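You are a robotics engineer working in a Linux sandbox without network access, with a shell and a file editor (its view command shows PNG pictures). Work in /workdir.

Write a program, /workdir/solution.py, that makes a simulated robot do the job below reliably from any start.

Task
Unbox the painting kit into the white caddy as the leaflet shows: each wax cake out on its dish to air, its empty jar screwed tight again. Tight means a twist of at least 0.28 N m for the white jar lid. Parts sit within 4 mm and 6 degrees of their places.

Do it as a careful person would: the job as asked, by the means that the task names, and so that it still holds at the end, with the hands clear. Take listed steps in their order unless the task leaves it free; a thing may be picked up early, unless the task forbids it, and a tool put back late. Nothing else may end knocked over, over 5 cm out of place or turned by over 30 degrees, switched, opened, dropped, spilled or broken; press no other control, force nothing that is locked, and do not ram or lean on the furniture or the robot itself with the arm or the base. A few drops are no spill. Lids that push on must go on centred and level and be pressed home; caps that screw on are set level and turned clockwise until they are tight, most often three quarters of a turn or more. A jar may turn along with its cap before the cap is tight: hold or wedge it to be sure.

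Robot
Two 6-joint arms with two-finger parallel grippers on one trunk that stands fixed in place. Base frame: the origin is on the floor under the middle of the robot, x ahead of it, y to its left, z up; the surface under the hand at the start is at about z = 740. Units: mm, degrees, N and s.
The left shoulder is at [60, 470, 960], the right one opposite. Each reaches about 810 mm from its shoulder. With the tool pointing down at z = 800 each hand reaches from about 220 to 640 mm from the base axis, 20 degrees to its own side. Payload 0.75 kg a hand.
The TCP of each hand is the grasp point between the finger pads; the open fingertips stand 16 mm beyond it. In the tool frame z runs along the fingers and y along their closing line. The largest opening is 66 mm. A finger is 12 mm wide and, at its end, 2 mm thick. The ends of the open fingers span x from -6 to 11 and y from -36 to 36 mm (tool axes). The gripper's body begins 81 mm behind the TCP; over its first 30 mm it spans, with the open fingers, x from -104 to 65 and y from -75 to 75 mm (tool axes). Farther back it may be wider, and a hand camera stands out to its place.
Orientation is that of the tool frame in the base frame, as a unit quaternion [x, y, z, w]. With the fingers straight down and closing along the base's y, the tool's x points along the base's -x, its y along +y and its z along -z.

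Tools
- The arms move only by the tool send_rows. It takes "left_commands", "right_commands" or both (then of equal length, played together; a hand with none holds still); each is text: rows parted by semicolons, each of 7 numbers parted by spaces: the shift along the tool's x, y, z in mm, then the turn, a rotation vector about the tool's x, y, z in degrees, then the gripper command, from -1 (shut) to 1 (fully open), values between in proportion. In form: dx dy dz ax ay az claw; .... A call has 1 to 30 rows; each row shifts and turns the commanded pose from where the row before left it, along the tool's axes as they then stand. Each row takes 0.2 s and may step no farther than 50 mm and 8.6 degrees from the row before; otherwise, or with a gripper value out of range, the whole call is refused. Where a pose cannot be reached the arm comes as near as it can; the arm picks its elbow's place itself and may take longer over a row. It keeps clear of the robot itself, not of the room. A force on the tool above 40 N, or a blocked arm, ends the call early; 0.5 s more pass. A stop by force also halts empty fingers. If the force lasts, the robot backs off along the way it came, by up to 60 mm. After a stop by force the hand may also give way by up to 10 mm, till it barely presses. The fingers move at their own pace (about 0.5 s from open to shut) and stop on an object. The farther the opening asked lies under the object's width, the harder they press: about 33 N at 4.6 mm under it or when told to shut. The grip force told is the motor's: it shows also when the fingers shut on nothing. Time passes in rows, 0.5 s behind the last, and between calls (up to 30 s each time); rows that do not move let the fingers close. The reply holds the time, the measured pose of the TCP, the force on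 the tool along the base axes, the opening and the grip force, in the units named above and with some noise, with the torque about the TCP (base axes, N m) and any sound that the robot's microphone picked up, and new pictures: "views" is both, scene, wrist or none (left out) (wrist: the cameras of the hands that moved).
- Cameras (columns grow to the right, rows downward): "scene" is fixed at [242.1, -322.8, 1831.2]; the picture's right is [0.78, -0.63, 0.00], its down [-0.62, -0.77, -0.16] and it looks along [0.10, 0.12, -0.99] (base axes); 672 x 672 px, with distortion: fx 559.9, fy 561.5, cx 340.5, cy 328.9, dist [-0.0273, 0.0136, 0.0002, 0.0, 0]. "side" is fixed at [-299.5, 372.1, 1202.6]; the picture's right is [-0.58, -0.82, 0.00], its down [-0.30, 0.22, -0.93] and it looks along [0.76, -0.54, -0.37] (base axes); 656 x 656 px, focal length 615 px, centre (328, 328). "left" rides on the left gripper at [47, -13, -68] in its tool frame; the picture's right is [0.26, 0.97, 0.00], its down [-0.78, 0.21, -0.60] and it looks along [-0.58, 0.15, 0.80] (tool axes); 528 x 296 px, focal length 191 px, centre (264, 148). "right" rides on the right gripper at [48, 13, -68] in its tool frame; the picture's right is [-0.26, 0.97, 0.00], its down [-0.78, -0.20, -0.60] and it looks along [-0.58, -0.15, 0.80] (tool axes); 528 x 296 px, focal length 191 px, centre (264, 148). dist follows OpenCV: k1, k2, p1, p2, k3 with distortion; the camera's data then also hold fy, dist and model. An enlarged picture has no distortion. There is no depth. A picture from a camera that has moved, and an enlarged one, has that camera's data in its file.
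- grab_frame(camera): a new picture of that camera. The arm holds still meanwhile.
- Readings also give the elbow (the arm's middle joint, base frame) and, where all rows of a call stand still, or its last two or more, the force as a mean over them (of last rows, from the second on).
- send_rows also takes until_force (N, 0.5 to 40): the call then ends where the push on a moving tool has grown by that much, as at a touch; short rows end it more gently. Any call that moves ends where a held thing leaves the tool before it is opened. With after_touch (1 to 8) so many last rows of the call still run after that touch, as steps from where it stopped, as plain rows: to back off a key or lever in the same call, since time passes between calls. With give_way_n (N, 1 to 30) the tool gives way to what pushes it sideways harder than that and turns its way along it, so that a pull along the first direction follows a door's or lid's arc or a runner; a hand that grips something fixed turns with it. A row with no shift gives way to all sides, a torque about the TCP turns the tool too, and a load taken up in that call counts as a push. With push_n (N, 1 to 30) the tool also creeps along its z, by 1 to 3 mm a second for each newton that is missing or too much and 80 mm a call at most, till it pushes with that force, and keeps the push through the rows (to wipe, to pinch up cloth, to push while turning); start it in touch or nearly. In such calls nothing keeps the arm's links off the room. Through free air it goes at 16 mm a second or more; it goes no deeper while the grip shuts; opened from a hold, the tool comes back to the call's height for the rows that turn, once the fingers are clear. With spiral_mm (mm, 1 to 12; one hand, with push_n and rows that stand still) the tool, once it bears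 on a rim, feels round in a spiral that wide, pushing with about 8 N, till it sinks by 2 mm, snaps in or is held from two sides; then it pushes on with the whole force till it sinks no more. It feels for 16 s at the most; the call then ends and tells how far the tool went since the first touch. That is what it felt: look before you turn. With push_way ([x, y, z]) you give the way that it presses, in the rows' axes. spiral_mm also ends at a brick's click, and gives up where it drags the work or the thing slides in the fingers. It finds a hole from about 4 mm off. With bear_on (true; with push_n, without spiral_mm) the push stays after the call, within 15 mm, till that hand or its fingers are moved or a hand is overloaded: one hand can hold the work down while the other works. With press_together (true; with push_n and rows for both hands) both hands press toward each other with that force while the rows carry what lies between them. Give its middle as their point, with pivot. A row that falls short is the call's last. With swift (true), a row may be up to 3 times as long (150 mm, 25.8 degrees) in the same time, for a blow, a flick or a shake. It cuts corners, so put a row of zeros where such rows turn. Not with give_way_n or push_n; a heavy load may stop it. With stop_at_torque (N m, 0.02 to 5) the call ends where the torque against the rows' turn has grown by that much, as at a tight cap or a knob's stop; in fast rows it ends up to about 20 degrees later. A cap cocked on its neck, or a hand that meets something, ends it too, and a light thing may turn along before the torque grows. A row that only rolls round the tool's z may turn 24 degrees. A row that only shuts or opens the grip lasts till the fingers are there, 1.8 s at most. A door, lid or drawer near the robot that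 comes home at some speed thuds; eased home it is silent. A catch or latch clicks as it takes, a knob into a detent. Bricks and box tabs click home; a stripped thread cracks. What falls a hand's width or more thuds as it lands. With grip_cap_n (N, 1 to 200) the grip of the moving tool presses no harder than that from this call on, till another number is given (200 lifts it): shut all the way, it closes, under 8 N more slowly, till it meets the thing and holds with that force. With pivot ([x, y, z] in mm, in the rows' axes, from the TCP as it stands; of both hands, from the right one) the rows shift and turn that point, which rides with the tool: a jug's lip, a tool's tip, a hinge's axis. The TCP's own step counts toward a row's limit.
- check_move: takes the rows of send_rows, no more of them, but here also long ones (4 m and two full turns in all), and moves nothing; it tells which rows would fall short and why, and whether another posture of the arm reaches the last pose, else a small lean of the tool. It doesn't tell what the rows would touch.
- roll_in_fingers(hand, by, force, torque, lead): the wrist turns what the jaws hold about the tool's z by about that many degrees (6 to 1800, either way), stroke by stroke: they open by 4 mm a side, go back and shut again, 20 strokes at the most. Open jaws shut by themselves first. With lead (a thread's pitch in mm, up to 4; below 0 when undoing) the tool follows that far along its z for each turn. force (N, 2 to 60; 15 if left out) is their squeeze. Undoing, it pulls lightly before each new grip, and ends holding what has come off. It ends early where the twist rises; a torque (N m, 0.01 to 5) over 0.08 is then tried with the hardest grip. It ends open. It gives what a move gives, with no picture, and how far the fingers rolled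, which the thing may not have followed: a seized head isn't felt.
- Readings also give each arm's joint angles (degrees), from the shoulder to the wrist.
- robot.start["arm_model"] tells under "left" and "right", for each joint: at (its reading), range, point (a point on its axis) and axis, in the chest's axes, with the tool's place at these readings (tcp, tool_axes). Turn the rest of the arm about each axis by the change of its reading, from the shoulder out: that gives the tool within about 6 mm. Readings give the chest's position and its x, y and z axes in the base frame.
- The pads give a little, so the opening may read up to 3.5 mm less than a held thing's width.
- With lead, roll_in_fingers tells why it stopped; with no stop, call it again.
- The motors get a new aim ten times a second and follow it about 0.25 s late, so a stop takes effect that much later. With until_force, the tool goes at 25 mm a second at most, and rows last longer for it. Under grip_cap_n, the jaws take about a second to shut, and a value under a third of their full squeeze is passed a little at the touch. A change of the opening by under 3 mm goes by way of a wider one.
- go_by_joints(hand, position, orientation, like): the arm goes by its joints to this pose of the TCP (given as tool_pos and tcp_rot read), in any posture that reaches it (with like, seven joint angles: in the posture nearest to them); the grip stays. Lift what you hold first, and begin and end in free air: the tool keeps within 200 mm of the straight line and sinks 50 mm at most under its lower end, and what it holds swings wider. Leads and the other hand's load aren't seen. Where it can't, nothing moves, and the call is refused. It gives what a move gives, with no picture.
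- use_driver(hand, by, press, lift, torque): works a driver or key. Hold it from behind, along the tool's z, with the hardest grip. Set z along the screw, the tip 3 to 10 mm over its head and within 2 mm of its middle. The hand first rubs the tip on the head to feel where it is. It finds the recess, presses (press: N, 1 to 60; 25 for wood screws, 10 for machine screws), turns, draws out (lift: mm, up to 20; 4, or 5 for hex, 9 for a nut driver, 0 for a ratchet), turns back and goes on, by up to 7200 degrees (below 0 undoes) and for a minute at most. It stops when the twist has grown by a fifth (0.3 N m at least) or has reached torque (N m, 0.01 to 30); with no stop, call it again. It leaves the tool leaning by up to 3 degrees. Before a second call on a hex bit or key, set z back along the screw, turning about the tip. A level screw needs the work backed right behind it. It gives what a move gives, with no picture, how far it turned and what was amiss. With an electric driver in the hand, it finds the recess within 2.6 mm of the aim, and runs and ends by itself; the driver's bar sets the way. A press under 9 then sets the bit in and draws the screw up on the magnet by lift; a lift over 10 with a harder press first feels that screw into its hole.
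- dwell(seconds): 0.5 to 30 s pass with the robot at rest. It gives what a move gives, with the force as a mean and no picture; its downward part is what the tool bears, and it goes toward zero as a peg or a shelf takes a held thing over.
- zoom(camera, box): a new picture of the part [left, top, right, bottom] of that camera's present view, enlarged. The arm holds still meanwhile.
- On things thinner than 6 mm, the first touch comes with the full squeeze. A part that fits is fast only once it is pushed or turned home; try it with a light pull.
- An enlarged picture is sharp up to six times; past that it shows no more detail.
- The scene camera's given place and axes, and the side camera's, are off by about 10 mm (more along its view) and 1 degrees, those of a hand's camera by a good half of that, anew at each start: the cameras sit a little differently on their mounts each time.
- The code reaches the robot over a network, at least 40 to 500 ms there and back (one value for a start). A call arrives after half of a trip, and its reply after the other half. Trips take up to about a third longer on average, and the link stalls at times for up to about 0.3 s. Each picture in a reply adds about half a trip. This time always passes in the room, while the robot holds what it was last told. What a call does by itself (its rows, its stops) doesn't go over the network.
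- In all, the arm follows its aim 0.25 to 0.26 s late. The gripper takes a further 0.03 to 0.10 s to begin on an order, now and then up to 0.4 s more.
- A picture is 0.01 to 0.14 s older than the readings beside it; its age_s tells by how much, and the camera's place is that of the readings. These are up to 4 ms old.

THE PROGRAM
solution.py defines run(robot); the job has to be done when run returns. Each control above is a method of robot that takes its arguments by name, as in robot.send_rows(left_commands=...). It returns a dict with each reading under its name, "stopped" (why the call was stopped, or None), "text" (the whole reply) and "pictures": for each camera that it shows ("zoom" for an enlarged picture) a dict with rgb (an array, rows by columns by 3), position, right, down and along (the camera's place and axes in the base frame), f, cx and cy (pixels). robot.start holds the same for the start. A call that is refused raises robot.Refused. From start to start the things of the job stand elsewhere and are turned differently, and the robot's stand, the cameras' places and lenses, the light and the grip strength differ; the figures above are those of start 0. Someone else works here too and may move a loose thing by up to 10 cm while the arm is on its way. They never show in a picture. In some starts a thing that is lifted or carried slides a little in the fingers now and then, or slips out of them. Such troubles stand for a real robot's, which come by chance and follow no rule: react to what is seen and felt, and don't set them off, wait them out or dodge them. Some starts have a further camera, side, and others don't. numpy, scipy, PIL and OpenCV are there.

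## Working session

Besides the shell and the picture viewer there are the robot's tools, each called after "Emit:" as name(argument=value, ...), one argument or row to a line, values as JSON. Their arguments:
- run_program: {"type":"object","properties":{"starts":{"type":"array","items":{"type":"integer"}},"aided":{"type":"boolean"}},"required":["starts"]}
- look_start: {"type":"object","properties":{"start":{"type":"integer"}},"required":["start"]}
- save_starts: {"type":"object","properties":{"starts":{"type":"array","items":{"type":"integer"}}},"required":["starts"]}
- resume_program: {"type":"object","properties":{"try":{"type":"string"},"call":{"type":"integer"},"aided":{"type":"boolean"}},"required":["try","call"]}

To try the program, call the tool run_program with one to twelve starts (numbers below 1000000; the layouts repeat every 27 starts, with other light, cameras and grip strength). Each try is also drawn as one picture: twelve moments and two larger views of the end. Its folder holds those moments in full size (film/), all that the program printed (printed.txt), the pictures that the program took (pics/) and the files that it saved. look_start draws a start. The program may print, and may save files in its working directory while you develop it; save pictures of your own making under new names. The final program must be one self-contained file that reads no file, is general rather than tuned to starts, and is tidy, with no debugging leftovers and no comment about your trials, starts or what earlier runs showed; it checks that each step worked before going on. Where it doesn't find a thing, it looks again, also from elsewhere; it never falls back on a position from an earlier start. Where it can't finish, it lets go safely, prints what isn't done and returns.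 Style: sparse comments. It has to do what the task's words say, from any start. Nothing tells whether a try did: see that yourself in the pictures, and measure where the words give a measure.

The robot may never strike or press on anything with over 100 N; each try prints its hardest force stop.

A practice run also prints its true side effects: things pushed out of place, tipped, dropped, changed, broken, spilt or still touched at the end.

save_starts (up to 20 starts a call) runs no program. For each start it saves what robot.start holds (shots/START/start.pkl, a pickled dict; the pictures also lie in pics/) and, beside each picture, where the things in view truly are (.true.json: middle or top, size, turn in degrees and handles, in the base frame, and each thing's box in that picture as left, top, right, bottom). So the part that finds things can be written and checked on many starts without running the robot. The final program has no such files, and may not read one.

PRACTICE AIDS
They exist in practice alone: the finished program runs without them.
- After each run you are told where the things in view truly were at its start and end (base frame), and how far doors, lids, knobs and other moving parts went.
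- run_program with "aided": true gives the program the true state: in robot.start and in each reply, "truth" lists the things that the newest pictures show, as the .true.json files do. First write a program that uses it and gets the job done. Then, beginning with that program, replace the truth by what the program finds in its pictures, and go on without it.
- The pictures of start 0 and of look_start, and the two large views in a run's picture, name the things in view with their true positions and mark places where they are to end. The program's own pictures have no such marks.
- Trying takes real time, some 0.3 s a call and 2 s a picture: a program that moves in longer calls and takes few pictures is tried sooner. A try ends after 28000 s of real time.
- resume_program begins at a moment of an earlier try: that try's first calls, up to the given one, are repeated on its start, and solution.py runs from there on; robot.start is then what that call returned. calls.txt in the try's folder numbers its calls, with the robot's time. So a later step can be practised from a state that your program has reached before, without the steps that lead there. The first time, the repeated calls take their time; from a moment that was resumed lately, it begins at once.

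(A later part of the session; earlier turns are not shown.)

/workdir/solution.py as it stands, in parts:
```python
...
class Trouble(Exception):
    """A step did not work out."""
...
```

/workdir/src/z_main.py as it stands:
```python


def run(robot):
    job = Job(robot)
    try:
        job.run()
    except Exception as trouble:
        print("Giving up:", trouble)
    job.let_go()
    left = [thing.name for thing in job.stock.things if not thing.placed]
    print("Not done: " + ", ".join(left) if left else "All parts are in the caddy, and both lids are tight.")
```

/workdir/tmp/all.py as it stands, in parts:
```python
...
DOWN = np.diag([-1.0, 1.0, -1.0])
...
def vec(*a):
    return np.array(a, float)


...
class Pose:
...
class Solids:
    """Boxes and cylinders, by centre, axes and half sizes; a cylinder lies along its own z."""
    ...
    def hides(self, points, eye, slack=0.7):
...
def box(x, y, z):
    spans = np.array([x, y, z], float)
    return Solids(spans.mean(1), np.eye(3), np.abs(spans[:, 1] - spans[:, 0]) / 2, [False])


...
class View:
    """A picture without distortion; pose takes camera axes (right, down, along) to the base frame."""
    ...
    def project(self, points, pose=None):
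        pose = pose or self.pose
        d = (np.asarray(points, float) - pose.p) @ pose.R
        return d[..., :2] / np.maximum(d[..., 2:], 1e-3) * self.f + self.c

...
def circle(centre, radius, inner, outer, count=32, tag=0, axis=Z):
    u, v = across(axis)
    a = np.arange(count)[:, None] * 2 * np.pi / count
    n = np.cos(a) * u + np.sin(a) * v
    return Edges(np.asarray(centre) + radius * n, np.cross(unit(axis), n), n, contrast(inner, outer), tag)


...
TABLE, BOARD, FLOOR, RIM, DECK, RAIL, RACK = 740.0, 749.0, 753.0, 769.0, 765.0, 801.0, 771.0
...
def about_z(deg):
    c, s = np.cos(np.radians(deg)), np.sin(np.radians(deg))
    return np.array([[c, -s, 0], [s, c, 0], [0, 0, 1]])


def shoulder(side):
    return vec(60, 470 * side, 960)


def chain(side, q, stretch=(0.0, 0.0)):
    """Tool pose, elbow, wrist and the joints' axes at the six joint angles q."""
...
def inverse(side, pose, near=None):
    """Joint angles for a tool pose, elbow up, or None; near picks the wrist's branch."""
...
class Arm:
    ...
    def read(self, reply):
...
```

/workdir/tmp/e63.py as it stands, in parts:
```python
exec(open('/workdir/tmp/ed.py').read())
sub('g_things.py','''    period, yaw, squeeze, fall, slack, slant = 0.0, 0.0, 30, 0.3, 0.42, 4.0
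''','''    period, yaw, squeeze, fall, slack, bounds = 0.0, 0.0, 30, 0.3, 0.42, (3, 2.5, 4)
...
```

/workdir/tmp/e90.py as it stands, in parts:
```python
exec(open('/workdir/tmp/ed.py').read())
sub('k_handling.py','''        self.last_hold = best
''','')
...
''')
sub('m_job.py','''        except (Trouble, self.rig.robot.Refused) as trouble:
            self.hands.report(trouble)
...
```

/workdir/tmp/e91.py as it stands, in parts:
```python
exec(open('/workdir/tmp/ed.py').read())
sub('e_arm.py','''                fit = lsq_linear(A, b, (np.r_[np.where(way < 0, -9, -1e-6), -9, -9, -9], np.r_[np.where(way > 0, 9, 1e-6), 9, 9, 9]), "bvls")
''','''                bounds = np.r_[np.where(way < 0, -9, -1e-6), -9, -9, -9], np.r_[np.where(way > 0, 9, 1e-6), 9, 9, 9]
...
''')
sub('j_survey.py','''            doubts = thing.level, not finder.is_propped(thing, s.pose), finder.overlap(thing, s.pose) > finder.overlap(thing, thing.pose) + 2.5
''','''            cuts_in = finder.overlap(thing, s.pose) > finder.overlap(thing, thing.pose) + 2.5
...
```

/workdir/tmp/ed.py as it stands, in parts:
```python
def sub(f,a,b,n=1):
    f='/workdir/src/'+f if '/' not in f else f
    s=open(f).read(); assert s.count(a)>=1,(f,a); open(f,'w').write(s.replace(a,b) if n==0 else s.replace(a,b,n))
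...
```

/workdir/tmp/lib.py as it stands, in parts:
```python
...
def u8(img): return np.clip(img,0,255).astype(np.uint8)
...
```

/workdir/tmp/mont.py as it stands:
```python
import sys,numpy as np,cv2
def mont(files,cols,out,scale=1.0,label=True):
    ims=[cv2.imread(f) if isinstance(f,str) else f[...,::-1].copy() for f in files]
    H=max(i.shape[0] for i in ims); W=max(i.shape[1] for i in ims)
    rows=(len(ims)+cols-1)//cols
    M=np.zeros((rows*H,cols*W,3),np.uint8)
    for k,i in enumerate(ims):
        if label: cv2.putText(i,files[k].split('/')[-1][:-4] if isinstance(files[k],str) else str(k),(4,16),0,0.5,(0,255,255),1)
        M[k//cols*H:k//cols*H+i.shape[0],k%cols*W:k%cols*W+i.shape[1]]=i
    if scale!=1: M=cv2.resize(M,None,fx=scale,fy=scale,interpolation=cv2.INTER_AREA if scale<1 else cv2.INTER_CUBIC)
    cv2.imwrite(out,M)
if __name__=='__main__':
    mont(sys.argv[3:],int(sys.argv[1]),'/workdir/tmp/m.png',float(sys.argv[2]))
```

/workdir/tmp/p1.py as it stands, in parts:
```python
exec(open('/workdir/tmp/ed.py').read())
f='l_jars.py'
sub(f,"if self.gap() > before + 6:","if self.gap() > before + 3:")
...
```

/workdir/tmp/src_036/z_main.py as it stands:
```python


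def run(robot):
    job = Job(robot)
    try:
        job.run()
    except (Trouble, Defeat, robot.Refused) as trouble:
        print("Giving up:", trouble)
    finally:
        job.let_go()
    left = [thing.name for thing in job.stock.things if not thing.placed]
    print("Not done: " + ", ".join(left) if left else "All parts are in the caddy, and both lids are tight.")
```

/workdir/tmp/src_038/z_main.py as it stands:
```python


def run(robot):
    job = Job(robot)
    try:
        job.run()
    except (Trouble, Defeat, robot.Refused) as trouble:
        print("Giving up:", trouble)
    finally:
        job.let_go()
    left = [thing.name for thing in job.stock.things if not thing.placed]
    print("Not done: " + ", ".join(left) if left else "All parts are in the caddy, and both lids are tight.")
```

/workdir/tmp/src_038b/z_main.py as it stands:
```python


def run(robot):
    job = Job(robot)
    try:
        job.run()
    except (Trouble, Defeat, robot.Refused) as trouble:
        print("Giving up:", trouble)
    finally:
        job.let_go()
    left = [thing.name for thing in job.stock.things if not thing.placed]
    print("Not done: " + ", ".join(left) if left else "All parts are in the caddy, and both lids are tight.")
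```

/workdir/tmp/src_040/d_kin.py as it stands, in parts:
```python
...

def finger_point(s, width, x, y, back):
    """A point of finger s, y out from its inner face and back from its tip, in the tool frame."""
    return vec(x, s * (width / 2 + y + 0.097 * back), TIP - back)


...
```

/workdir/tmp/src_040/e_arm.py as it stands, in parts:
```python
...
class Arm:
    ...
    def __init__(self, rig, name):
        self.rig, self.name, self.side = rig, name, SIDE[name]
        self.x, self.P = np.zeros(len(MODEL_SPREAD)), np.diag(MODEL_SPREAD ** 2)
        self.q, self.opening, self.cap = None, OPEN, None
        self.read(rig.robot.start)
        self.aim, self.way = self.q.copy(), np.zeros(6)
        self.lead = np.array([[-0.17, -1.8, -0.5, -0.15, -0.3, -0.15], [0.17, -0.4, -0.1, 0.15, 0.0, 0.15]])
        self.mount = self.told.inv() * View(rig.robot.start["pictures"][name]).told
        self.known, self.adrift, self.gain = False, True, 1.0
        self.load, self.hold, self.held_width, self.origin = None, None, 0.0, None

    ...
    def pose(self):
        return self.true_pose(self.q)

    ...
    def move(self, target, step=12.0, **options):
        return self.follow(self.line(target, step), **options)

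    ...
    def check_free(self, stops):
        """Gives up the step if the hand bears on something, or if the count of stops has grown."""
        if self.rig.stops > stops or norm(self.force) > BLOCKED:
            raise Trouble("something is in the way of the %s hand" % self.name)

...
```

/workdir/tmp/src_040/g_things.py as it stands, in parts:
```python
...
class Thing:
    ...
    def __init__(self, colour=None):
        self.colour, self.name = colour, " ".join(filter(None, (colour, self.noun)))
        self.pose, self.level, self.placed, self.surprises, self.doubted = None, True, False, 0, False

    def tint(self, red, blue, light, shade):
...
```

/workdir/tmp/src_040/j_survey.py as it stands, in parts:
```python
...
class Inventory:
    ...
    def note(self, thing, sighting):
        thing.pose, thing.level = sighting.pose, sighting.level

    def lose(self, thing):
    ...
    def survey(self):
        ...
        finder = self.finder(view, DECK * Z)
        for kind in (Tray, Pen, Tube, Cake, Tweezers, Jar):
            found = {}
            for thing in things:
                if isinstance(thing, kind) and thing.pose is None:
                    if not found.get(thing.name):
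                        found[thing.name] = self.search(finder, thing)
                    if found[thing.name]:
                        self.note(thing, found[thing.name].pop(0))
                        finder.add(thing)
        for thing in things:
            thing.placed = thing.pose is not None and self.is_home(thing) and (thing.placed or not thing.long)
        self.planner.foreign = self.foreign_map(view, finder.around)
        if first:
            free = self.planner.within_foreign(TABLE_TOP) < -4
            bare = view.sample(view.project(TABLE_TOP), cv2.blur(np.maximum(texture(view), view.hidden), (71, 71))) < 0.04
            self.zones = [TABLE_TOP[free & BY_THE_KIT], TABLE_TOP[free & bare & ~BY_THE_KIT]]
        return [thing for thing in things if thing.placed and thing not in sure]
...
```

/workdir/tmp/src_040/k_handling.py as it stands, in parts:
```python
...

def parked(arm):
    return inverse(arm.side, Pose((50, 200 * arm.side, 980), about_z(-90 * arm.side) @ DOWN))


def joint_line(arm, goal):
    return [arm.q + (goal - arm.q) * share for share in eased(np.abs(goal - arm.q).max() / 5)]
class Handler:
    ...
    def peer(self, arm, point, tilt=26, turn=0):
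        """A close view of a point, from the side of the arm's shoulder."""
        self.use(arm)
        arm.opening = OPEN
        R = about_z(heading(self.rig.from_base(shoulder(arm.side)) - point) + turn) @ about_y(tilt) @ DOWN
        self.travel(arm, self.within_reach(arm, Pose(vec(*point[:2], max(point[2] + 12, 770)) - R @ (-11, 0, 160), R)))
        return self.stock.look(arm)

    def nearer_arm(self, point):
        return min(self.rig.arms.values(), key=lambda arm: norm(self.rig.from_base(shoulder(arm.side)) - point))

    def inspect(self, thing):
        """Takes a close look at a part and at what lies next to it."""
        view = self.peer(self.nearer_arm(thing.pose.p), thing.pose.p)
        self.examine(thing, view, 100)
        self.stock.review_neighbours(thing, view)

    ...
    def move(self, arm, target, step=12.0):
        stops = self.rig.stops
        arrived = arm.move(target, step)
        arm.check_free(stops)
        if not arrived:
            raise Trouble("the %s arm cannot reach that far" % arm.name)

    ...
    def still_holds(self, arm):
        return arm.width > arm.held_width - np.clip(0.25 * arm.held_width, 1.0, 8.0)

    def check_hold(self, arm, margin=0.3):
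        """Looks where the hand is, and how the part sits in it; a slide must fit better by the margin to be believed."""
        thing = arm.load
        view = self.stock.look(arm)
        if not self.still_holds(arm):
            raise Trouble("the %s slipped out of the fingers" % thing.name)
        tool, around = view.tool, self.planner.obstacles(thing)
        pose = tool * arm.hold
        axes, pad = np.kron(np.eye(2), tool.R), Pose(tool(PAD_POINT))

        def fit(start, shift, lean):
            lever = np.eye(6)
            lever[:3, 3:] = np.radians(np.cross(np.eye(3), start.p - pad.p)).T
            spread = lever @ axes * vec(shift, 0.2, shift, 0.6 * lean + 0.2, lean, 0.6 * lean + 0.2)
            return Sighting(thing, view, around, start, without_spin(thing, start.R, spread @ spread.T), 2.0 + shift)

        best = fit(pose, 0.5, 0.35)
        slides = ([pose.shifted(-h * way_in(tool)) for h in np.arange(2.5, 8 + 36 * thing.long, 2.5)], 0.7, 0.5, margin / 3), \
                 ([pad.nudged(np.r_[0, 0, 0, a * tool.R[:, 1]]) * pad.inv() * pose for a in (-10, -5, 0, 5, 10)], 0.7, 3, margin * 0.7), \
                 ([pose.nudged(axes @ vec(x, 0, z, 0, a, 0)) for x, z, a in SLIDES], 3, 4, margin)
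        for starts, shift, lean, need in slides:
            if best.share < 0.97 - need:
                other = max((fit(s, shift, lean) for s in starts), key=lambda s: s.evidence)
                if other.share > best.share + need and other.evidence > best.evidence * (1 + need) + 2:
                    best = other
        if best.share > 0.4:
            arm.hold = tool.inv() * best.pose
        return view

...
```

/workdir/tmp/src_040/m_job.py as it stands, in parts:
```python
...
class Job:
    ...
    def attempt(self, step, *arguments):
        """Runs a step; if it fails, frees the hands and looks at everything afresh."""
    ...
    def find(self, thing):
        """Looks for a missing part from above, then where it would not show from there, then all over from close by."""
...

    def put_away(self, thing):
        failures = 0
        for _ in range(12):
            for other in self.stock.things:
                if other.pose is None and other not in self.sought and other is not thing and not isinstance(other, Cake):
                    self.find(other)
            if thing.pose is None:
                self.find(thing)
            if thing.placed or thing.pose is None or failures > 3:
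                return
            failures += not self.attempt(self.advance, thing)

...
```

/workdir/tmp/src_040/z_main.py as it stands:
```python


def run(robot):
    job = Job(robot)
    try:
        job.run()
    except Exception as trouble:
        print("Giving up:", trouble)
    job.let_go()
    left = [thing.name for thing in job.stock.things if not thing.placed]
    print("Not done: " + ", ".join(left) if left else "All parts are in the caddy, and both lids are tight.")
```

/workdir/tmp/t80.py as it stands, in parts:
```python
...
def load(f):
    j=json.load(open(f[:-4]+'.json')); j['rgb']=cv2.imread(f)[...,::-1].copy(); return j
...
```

View /workdir/tmp/m.png

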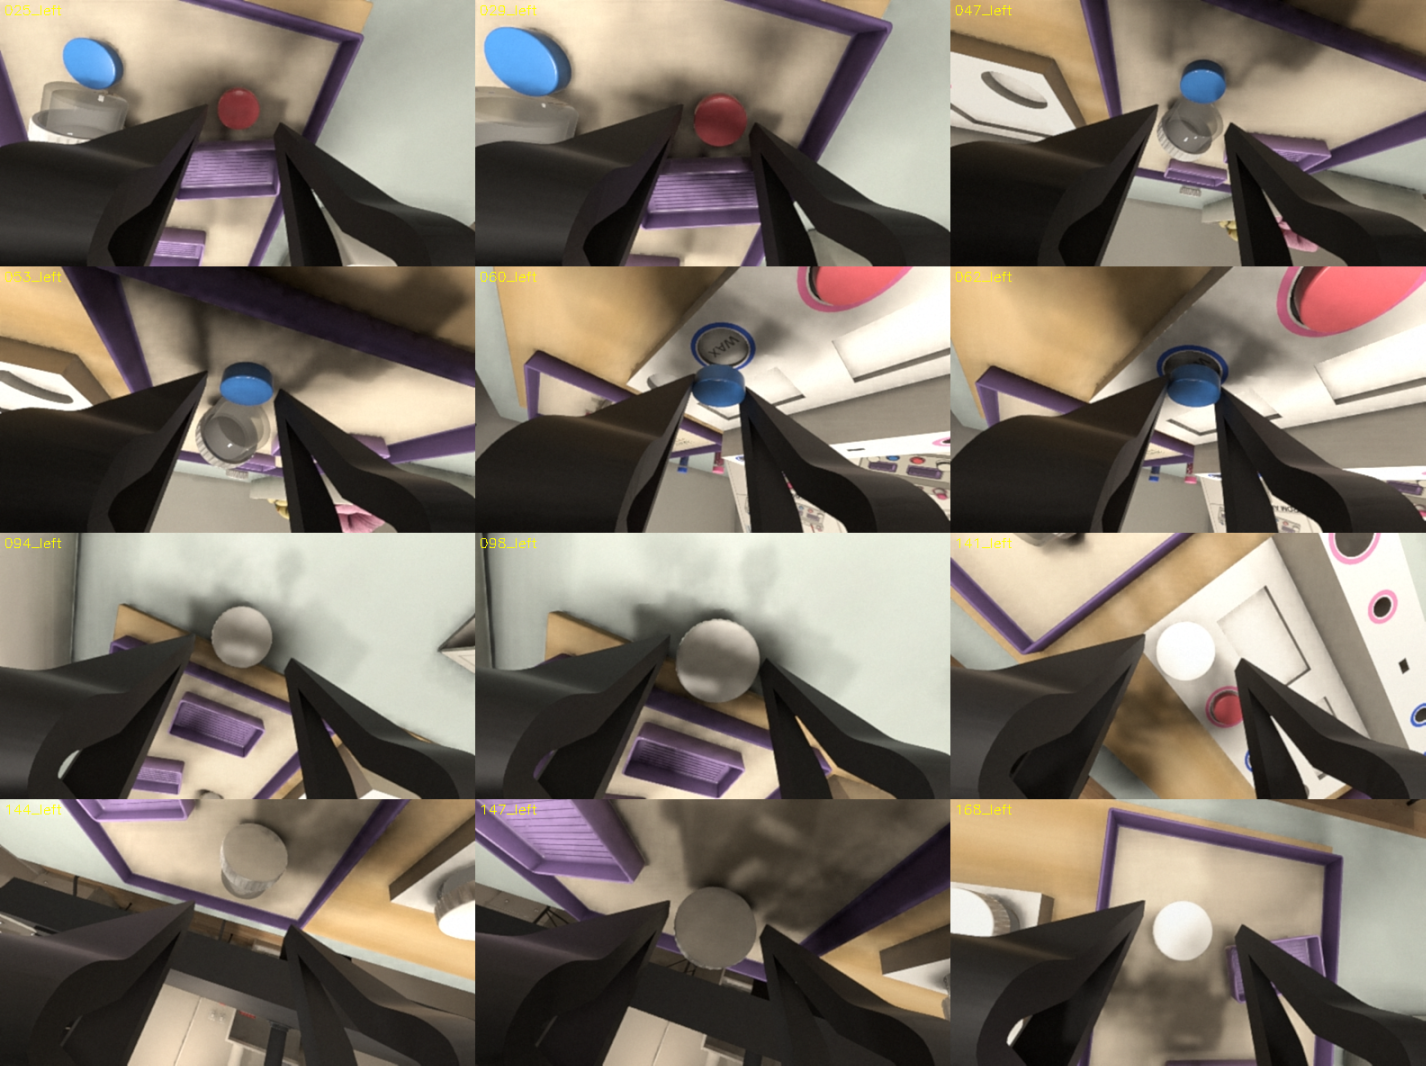

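```bash
cd /workdir; python3 tmp/t80.py 041_start232 >/dev/null && echo ok
```

```text
ok
```

View /workdir/tmp/m.png

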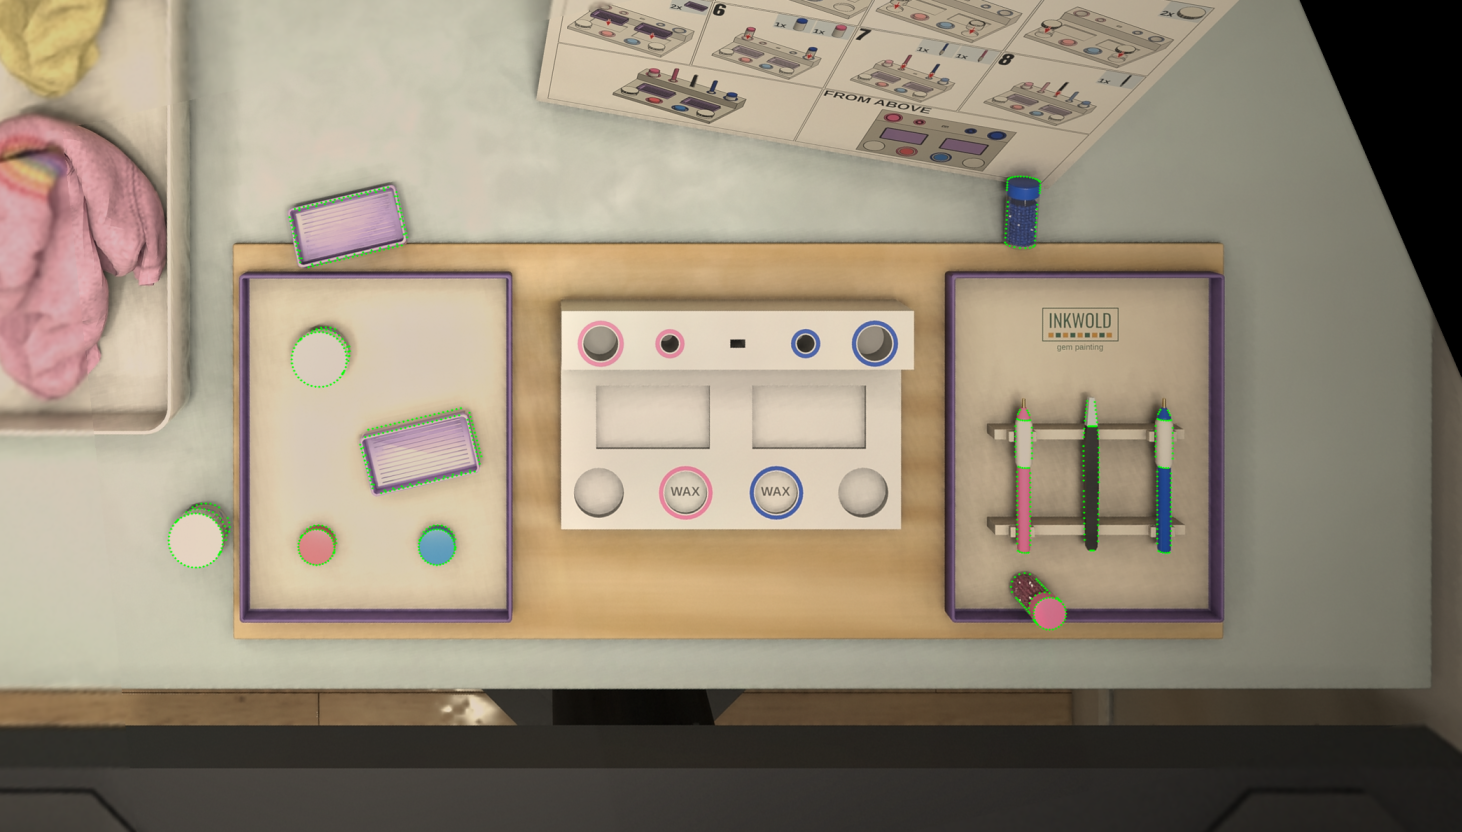

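```bash
cd /workdir && cat > tmp/t81.py <<'EOF'
exec(open('/workdir/tmp/t80.py').read().split("if __name__")[0])
ims=[]
for f in ['runs/041_start1000/pics/006_scene.png']+sorted(glob.glob('runs/038_start190/pics/*_scene.png'))[2:3]:
    v=View(load(f)); im=u8(255*(v.img/255)**0.55).copy()
    for x,turn,col in ((50,-90,(0,255,0)),(-190,-130,(255,0,0))):
        q=inverse(1,Pose((x,200,980),about_z(turn)@DOWN)); print(q.round())
        t,e,w,_=chain(1,q); P=v.project(np.array([shoulder(1),e,w,t.p])).astype(np.int32); cv2.polylines(im,[P],False,col,2)
    for z in (835,):
        P=v.project(np.array([(-300,-600,z),(165,-600,z),(165,600,z),(-300,600,z)])).astype(np.int32); cv2.polylines(im,[P],True,(255,255,0),1)
    cv2.circle(im,v.project(vec(0,0,835)).astype(int).tolist(),3,(0,255,255),-1)
    ims.append(im)
mont(ims,2,'/workdir/tmp/m.png',1.0)
EOF
python3 tmp/t81.py
```

```text
[ 92. -15. 121.  -0.  73.   2.]
[133.   3. 101.  -0.  75.   3.]
[ 92. -15. 121.  -0.  73.   2.]
[133.   3. 101.  -0.  75.   3.]
```

View /workdir/tmp/m.png

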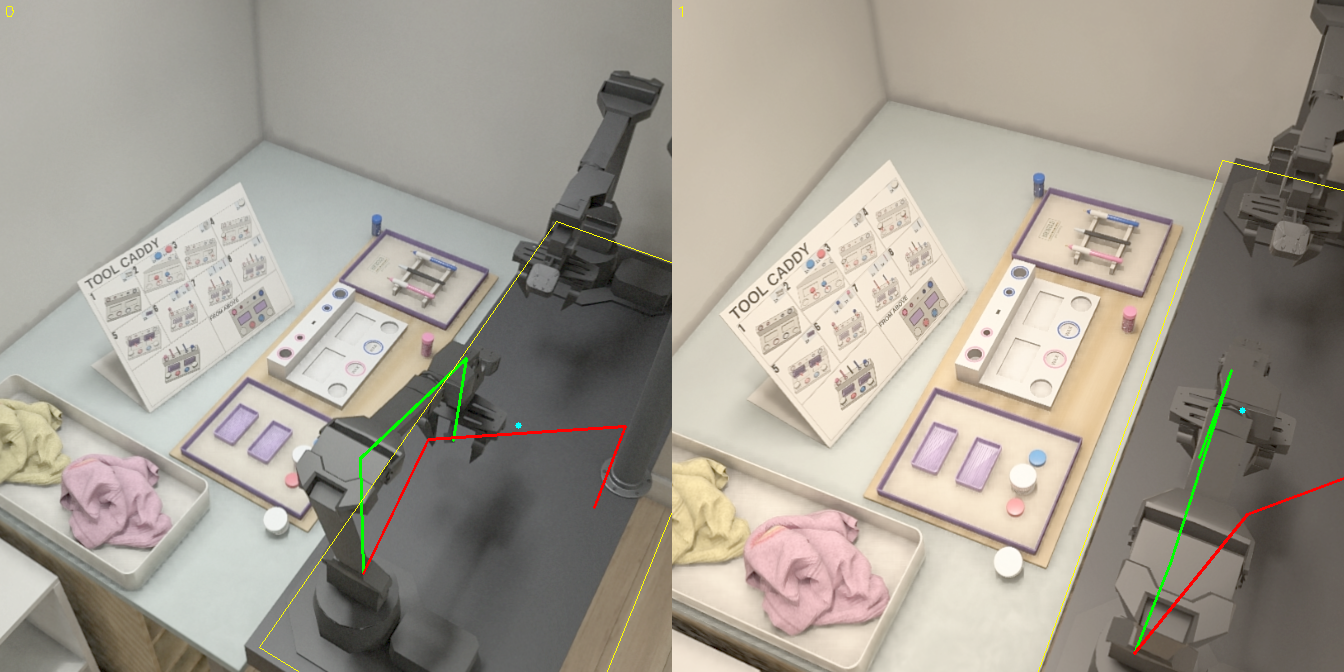

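```bash
cd /workdir && cat > tmp/t82.py <<'EOF'
exec(open('/workdir/tmp/lib.py').read())
import json
R={}
for f in glob.glob('runs/*/pics/000_scene.json')+glob.glob('shots/*/pics/000_scene.json'):
    s=int(f.split('/')[1].split('start')[-1]); R[s]=np.array(json.load(open(f))['position'])
table = np.mgrid[240:700:15, -560:400:15, DECK:DECK + 1].reshape(3, -1).T
def hidden(side,q,eye):
    elbow, wrist = chain(side, q)[1:3]
    return int(sum((box(*np.c_[p - 45, p + 45]) for p in np.linspace(elbow, wrist, 4)), Solids()).hides(table, eye).sum())
for s,eye in sorted(R.items()):
    for side in (1,-1):
        h=[hidden(side,inverse(side,Pose((x,200*side,980),about_z(turn*side)@DOWN)),eye) for x,turn in ((50,-90),(-100,-120),(-160,-130),(-190,-130))]
        if max(h): print(s,eye.round(),side,h)
print(len(R))
EOF
python3 tmp/t82.py
```

```text
198 [-118.  -12. 1494.] 1 [33, 0, 0, 0]
198 [-118.  -12. 1494.] -1 [236, 0, 0, 0]
1000 [-245. 1034. 2138.] 1 [182, 70, 24, 10]
144
```

```bash
cd /workdir && cat > tmp/e92.py <<'EOF'
exec(open('/workdir/tmp/ed.py').read())
sub('k_handling.py','''def parked(arm):
    return inverse(arm.side, Pose((50, 200 * arm.side, 980), about_z(-90 * arm.side) @ DOWN))


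''','')
sub('d_kin.py','''def finger_point(s, width''','''def parking(side, eye):
    """Joint angles over the robot's stand at which an arm hides the least of the table from a camera."""
    table = np.mgrid[240:700:15, -560:400:15, DECK:DECK + 1].reshape(3, -1).T

    def hidden(q):
        forearm = np.linspace(*chain(side, q)[1:3], 4)
        return sum((box(*np.c_[p - 45, p + 45]) for p in forearm), Solids()).hides(table, eye).sum()

    options = (Pose((x, 200 * side, 980), about_z(turn * side) @ DOWN) for x, turn in ((50, -90), (-175, -130)))
    return min((inverse(side, pose) for pose in options), key=hidden)


def finger_point(s, width''')
sub('e_arm.py','''        self.known, self.adrift, self.gain = False, True, 1.0
''','''        self.parked = parking(self.side, rig.robot.start["pictures"]["scene"]["position"])
        self.known, self.adrift, self.gain = False, True, 1.0
''')
import re
for f in ('k_handling.py','l_jars.py','m_job.py'):
    p='/workdir/src/'+f; s=open(p).read(); open(p,'w').write(re.sub(r'parked\((\w+)\)',r'\1.parked',s))
sub('k_handling.py','''        arrived = arm.move(target, step)
        arm.check_free(stops)
''','''        arrived = arm.move(target, step)
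        self.check_load(arm)
        arm.check_free(stops)
''')
sub('k_handling.py','''        if not self.still_holds(arm):
            raise Trouble("the %s slipped out of the fingers" % thing.name)
        tool, around''','''        self.check_load(arm)
        tool, around''')
sub('k_handling.py','''    def check_hold(self, arm, margin=0.3):''','''    def check_load(self, arm):
        if arm.load and not self.still_holds(arm):
            raise Trouble("the %s slipped out of the fingers" % arm.load.name)

    def check_hold(self, arm, margin=0.3):''')
sub('g_things.py','''        self.pose, self.level, self.placed, self.surprises, self.doubted = None, True, False, 0, False
''','''        self.pose, self.level, self.placed = None, True, False
        self.surprises, self.doubted, self.faint = 0, False, False
''')
sub('j_survey.py','''        thing.pose, thing.level = sighting.pose, sighting.level
''','''        thing.pose, thing.level, thing.faint = sighting.pose, sighting.level, False
''')
sub('j_survey.py','''                        self.note(thing, found[thing.name].pop(0))
''','''                        sighting = found[thing.name].pop(0)
                        self.note(thing, sighting)
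                        thing.faint = sighting.quality < 0.65
''')
sub('m_job.py','''    def put_away(self, thing):
        failures = 0
        for _ in range(12):
            for other in self.stock.things:
                if other.pose is None and other not in self.sought and other is not thing and not isinstance(other, Cake):
                    self.find(other)
''','''    def account_for(self, thing):
        """Makes sure of a part that shows faintly or not at all, so that the hand doesn't come upon it unawares."""
        for _ in range(2):
            if thing.pose is not None and thing.faint and not thing.placed:
                self.attempt(self.hands.inspect, thing)
        if thing.pose is None and thing not in self.sought and not isinstance(thing, Cake):
            self.find(thing)

    def put_away(self, thing):
        failures = 0
        for _ in range(12):
            for other in self.stock.things:
                if other is not thing:
                    self.account_for(other)
''')
sub('k_handling.py','''        view = self.peer(self.nearer_arm(thing.pose.p), thing.pose.p)
        self.examine''','''        thing.faint = False
        view = self.peer(self.nearer_arm(thing.pose.p), thing.pose.p)
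        self.examine''')
EOF
python3 tmp/e92.py && grep -n "parked" src/*.py exp/dbg.py | cut -c1-150; ./build.sh && python3 tmp/unused.py solution.py; cat tmp/t72.py | head -30
```

```text
src/e_arm.py:27:        self.parked = parking(self.side, rig.robot.start["pictures"]["scene"]["position"])
src/j_survey.py:147:        """Finds every part in the view from above, both arms being parked; gives the placed parts that call for a closer look."""
src/k_handling.py:38:                self.travel(arm, arm.parked)
src/k_handling.py:42:                self.travel(arm, arm.parked)
src/l_jars.py:226:            hands.travel(holder, holder.parked)
src/l_jars.py:231:                    hands.travel(turner, turner.parked)
src/l_jars.py:280:        hands.travel(holder, holder.parked)
src/l_jars.py:287:        if norm(turner.q - turner.parked) > 10:
src/l_jars.py:290:            self.hands.travel(turner, turner.parked)
src/m_job.py:15:        if not any(self.rig.follow({arm: joint_line(arm, arm.parked) for arm in arms}) for _ in range(2)):
never loaded: ['_']
tint 1186 {'shade', 'light'}
on_rim 1205 {'goal'}
tint 1343 {'shade'}
longest line 140 0
# detector scores on saved surveys: t72.py RUN survey# thing-index
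exec(open('/workdir/tmp/rv.py').read().split("if __name__")[0])
def survey_view(d,n):
    k=pickle.load(open(glob.glob('/workdir/runs/'+d+'*')[0]+'/keep.pkl','rb'))[f'survey{n}']; img=cv2.imdecode(k['img'],1); R=k['pose'][1]
    v=View(dict(rgb=img,f=k['f'],cx=k['c'][0]+.5,cy=k['c'][1]+.5,position=k['pose'][0],right=R[:,0],down=R[:,1],along=R[:,2]))
    v.hidden=np.unpackbits(k['hidden'])[:img.shape[0]*img.shape[1]].reshape(img.shape[:2]).astype(np.float32)
    rig=Rig(Fake()); inv=Inventory(rig); rig.from_base=Pose((-420,55,0))
    for t,(p,l) in zip(inv.things,k['things']): t.pose=p and Pose(*p); t.level=l
    inv.planner.foreign=k['foreign']
    return v,inv,k
if __name__=='__main__' and sys.argv[0].endswith('t72.py'):
  ims=[]
  for n in (0,1,2):
    v,inv,k=survey_view('037_start171',n); th=inv.things[3]; th.pose=None
    f=inv.finder(v,DECK*Z); 
    print(n,[(c.p.round().tolist(),round(angle(c.R[:,2],Z)),round(heading(c.R[:,2]))) for c,_ in f.candidates(th,inv.zones[0],10)])
    S=f.search(th,inv.zones[0]); print([(round(float(s.quality),2),round(float(s.share),2),round(float(s.tint),2),s.pose.p.round().tolist(),round(angle(s.pose.R[:,2],Z))) for s in S])
    if n==0:
        s=f.sight(th,Pose((-83.5,237.6,773.3),about_z(-15)@about_y(82.5)),True); print('true',s.quality,s.share,s.tint,s.pose.p)
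```

```bash
cd /workdir && ./build.sh src/z_main.py exp/dbg.py exp/full.py
```

```text
(no output)
```

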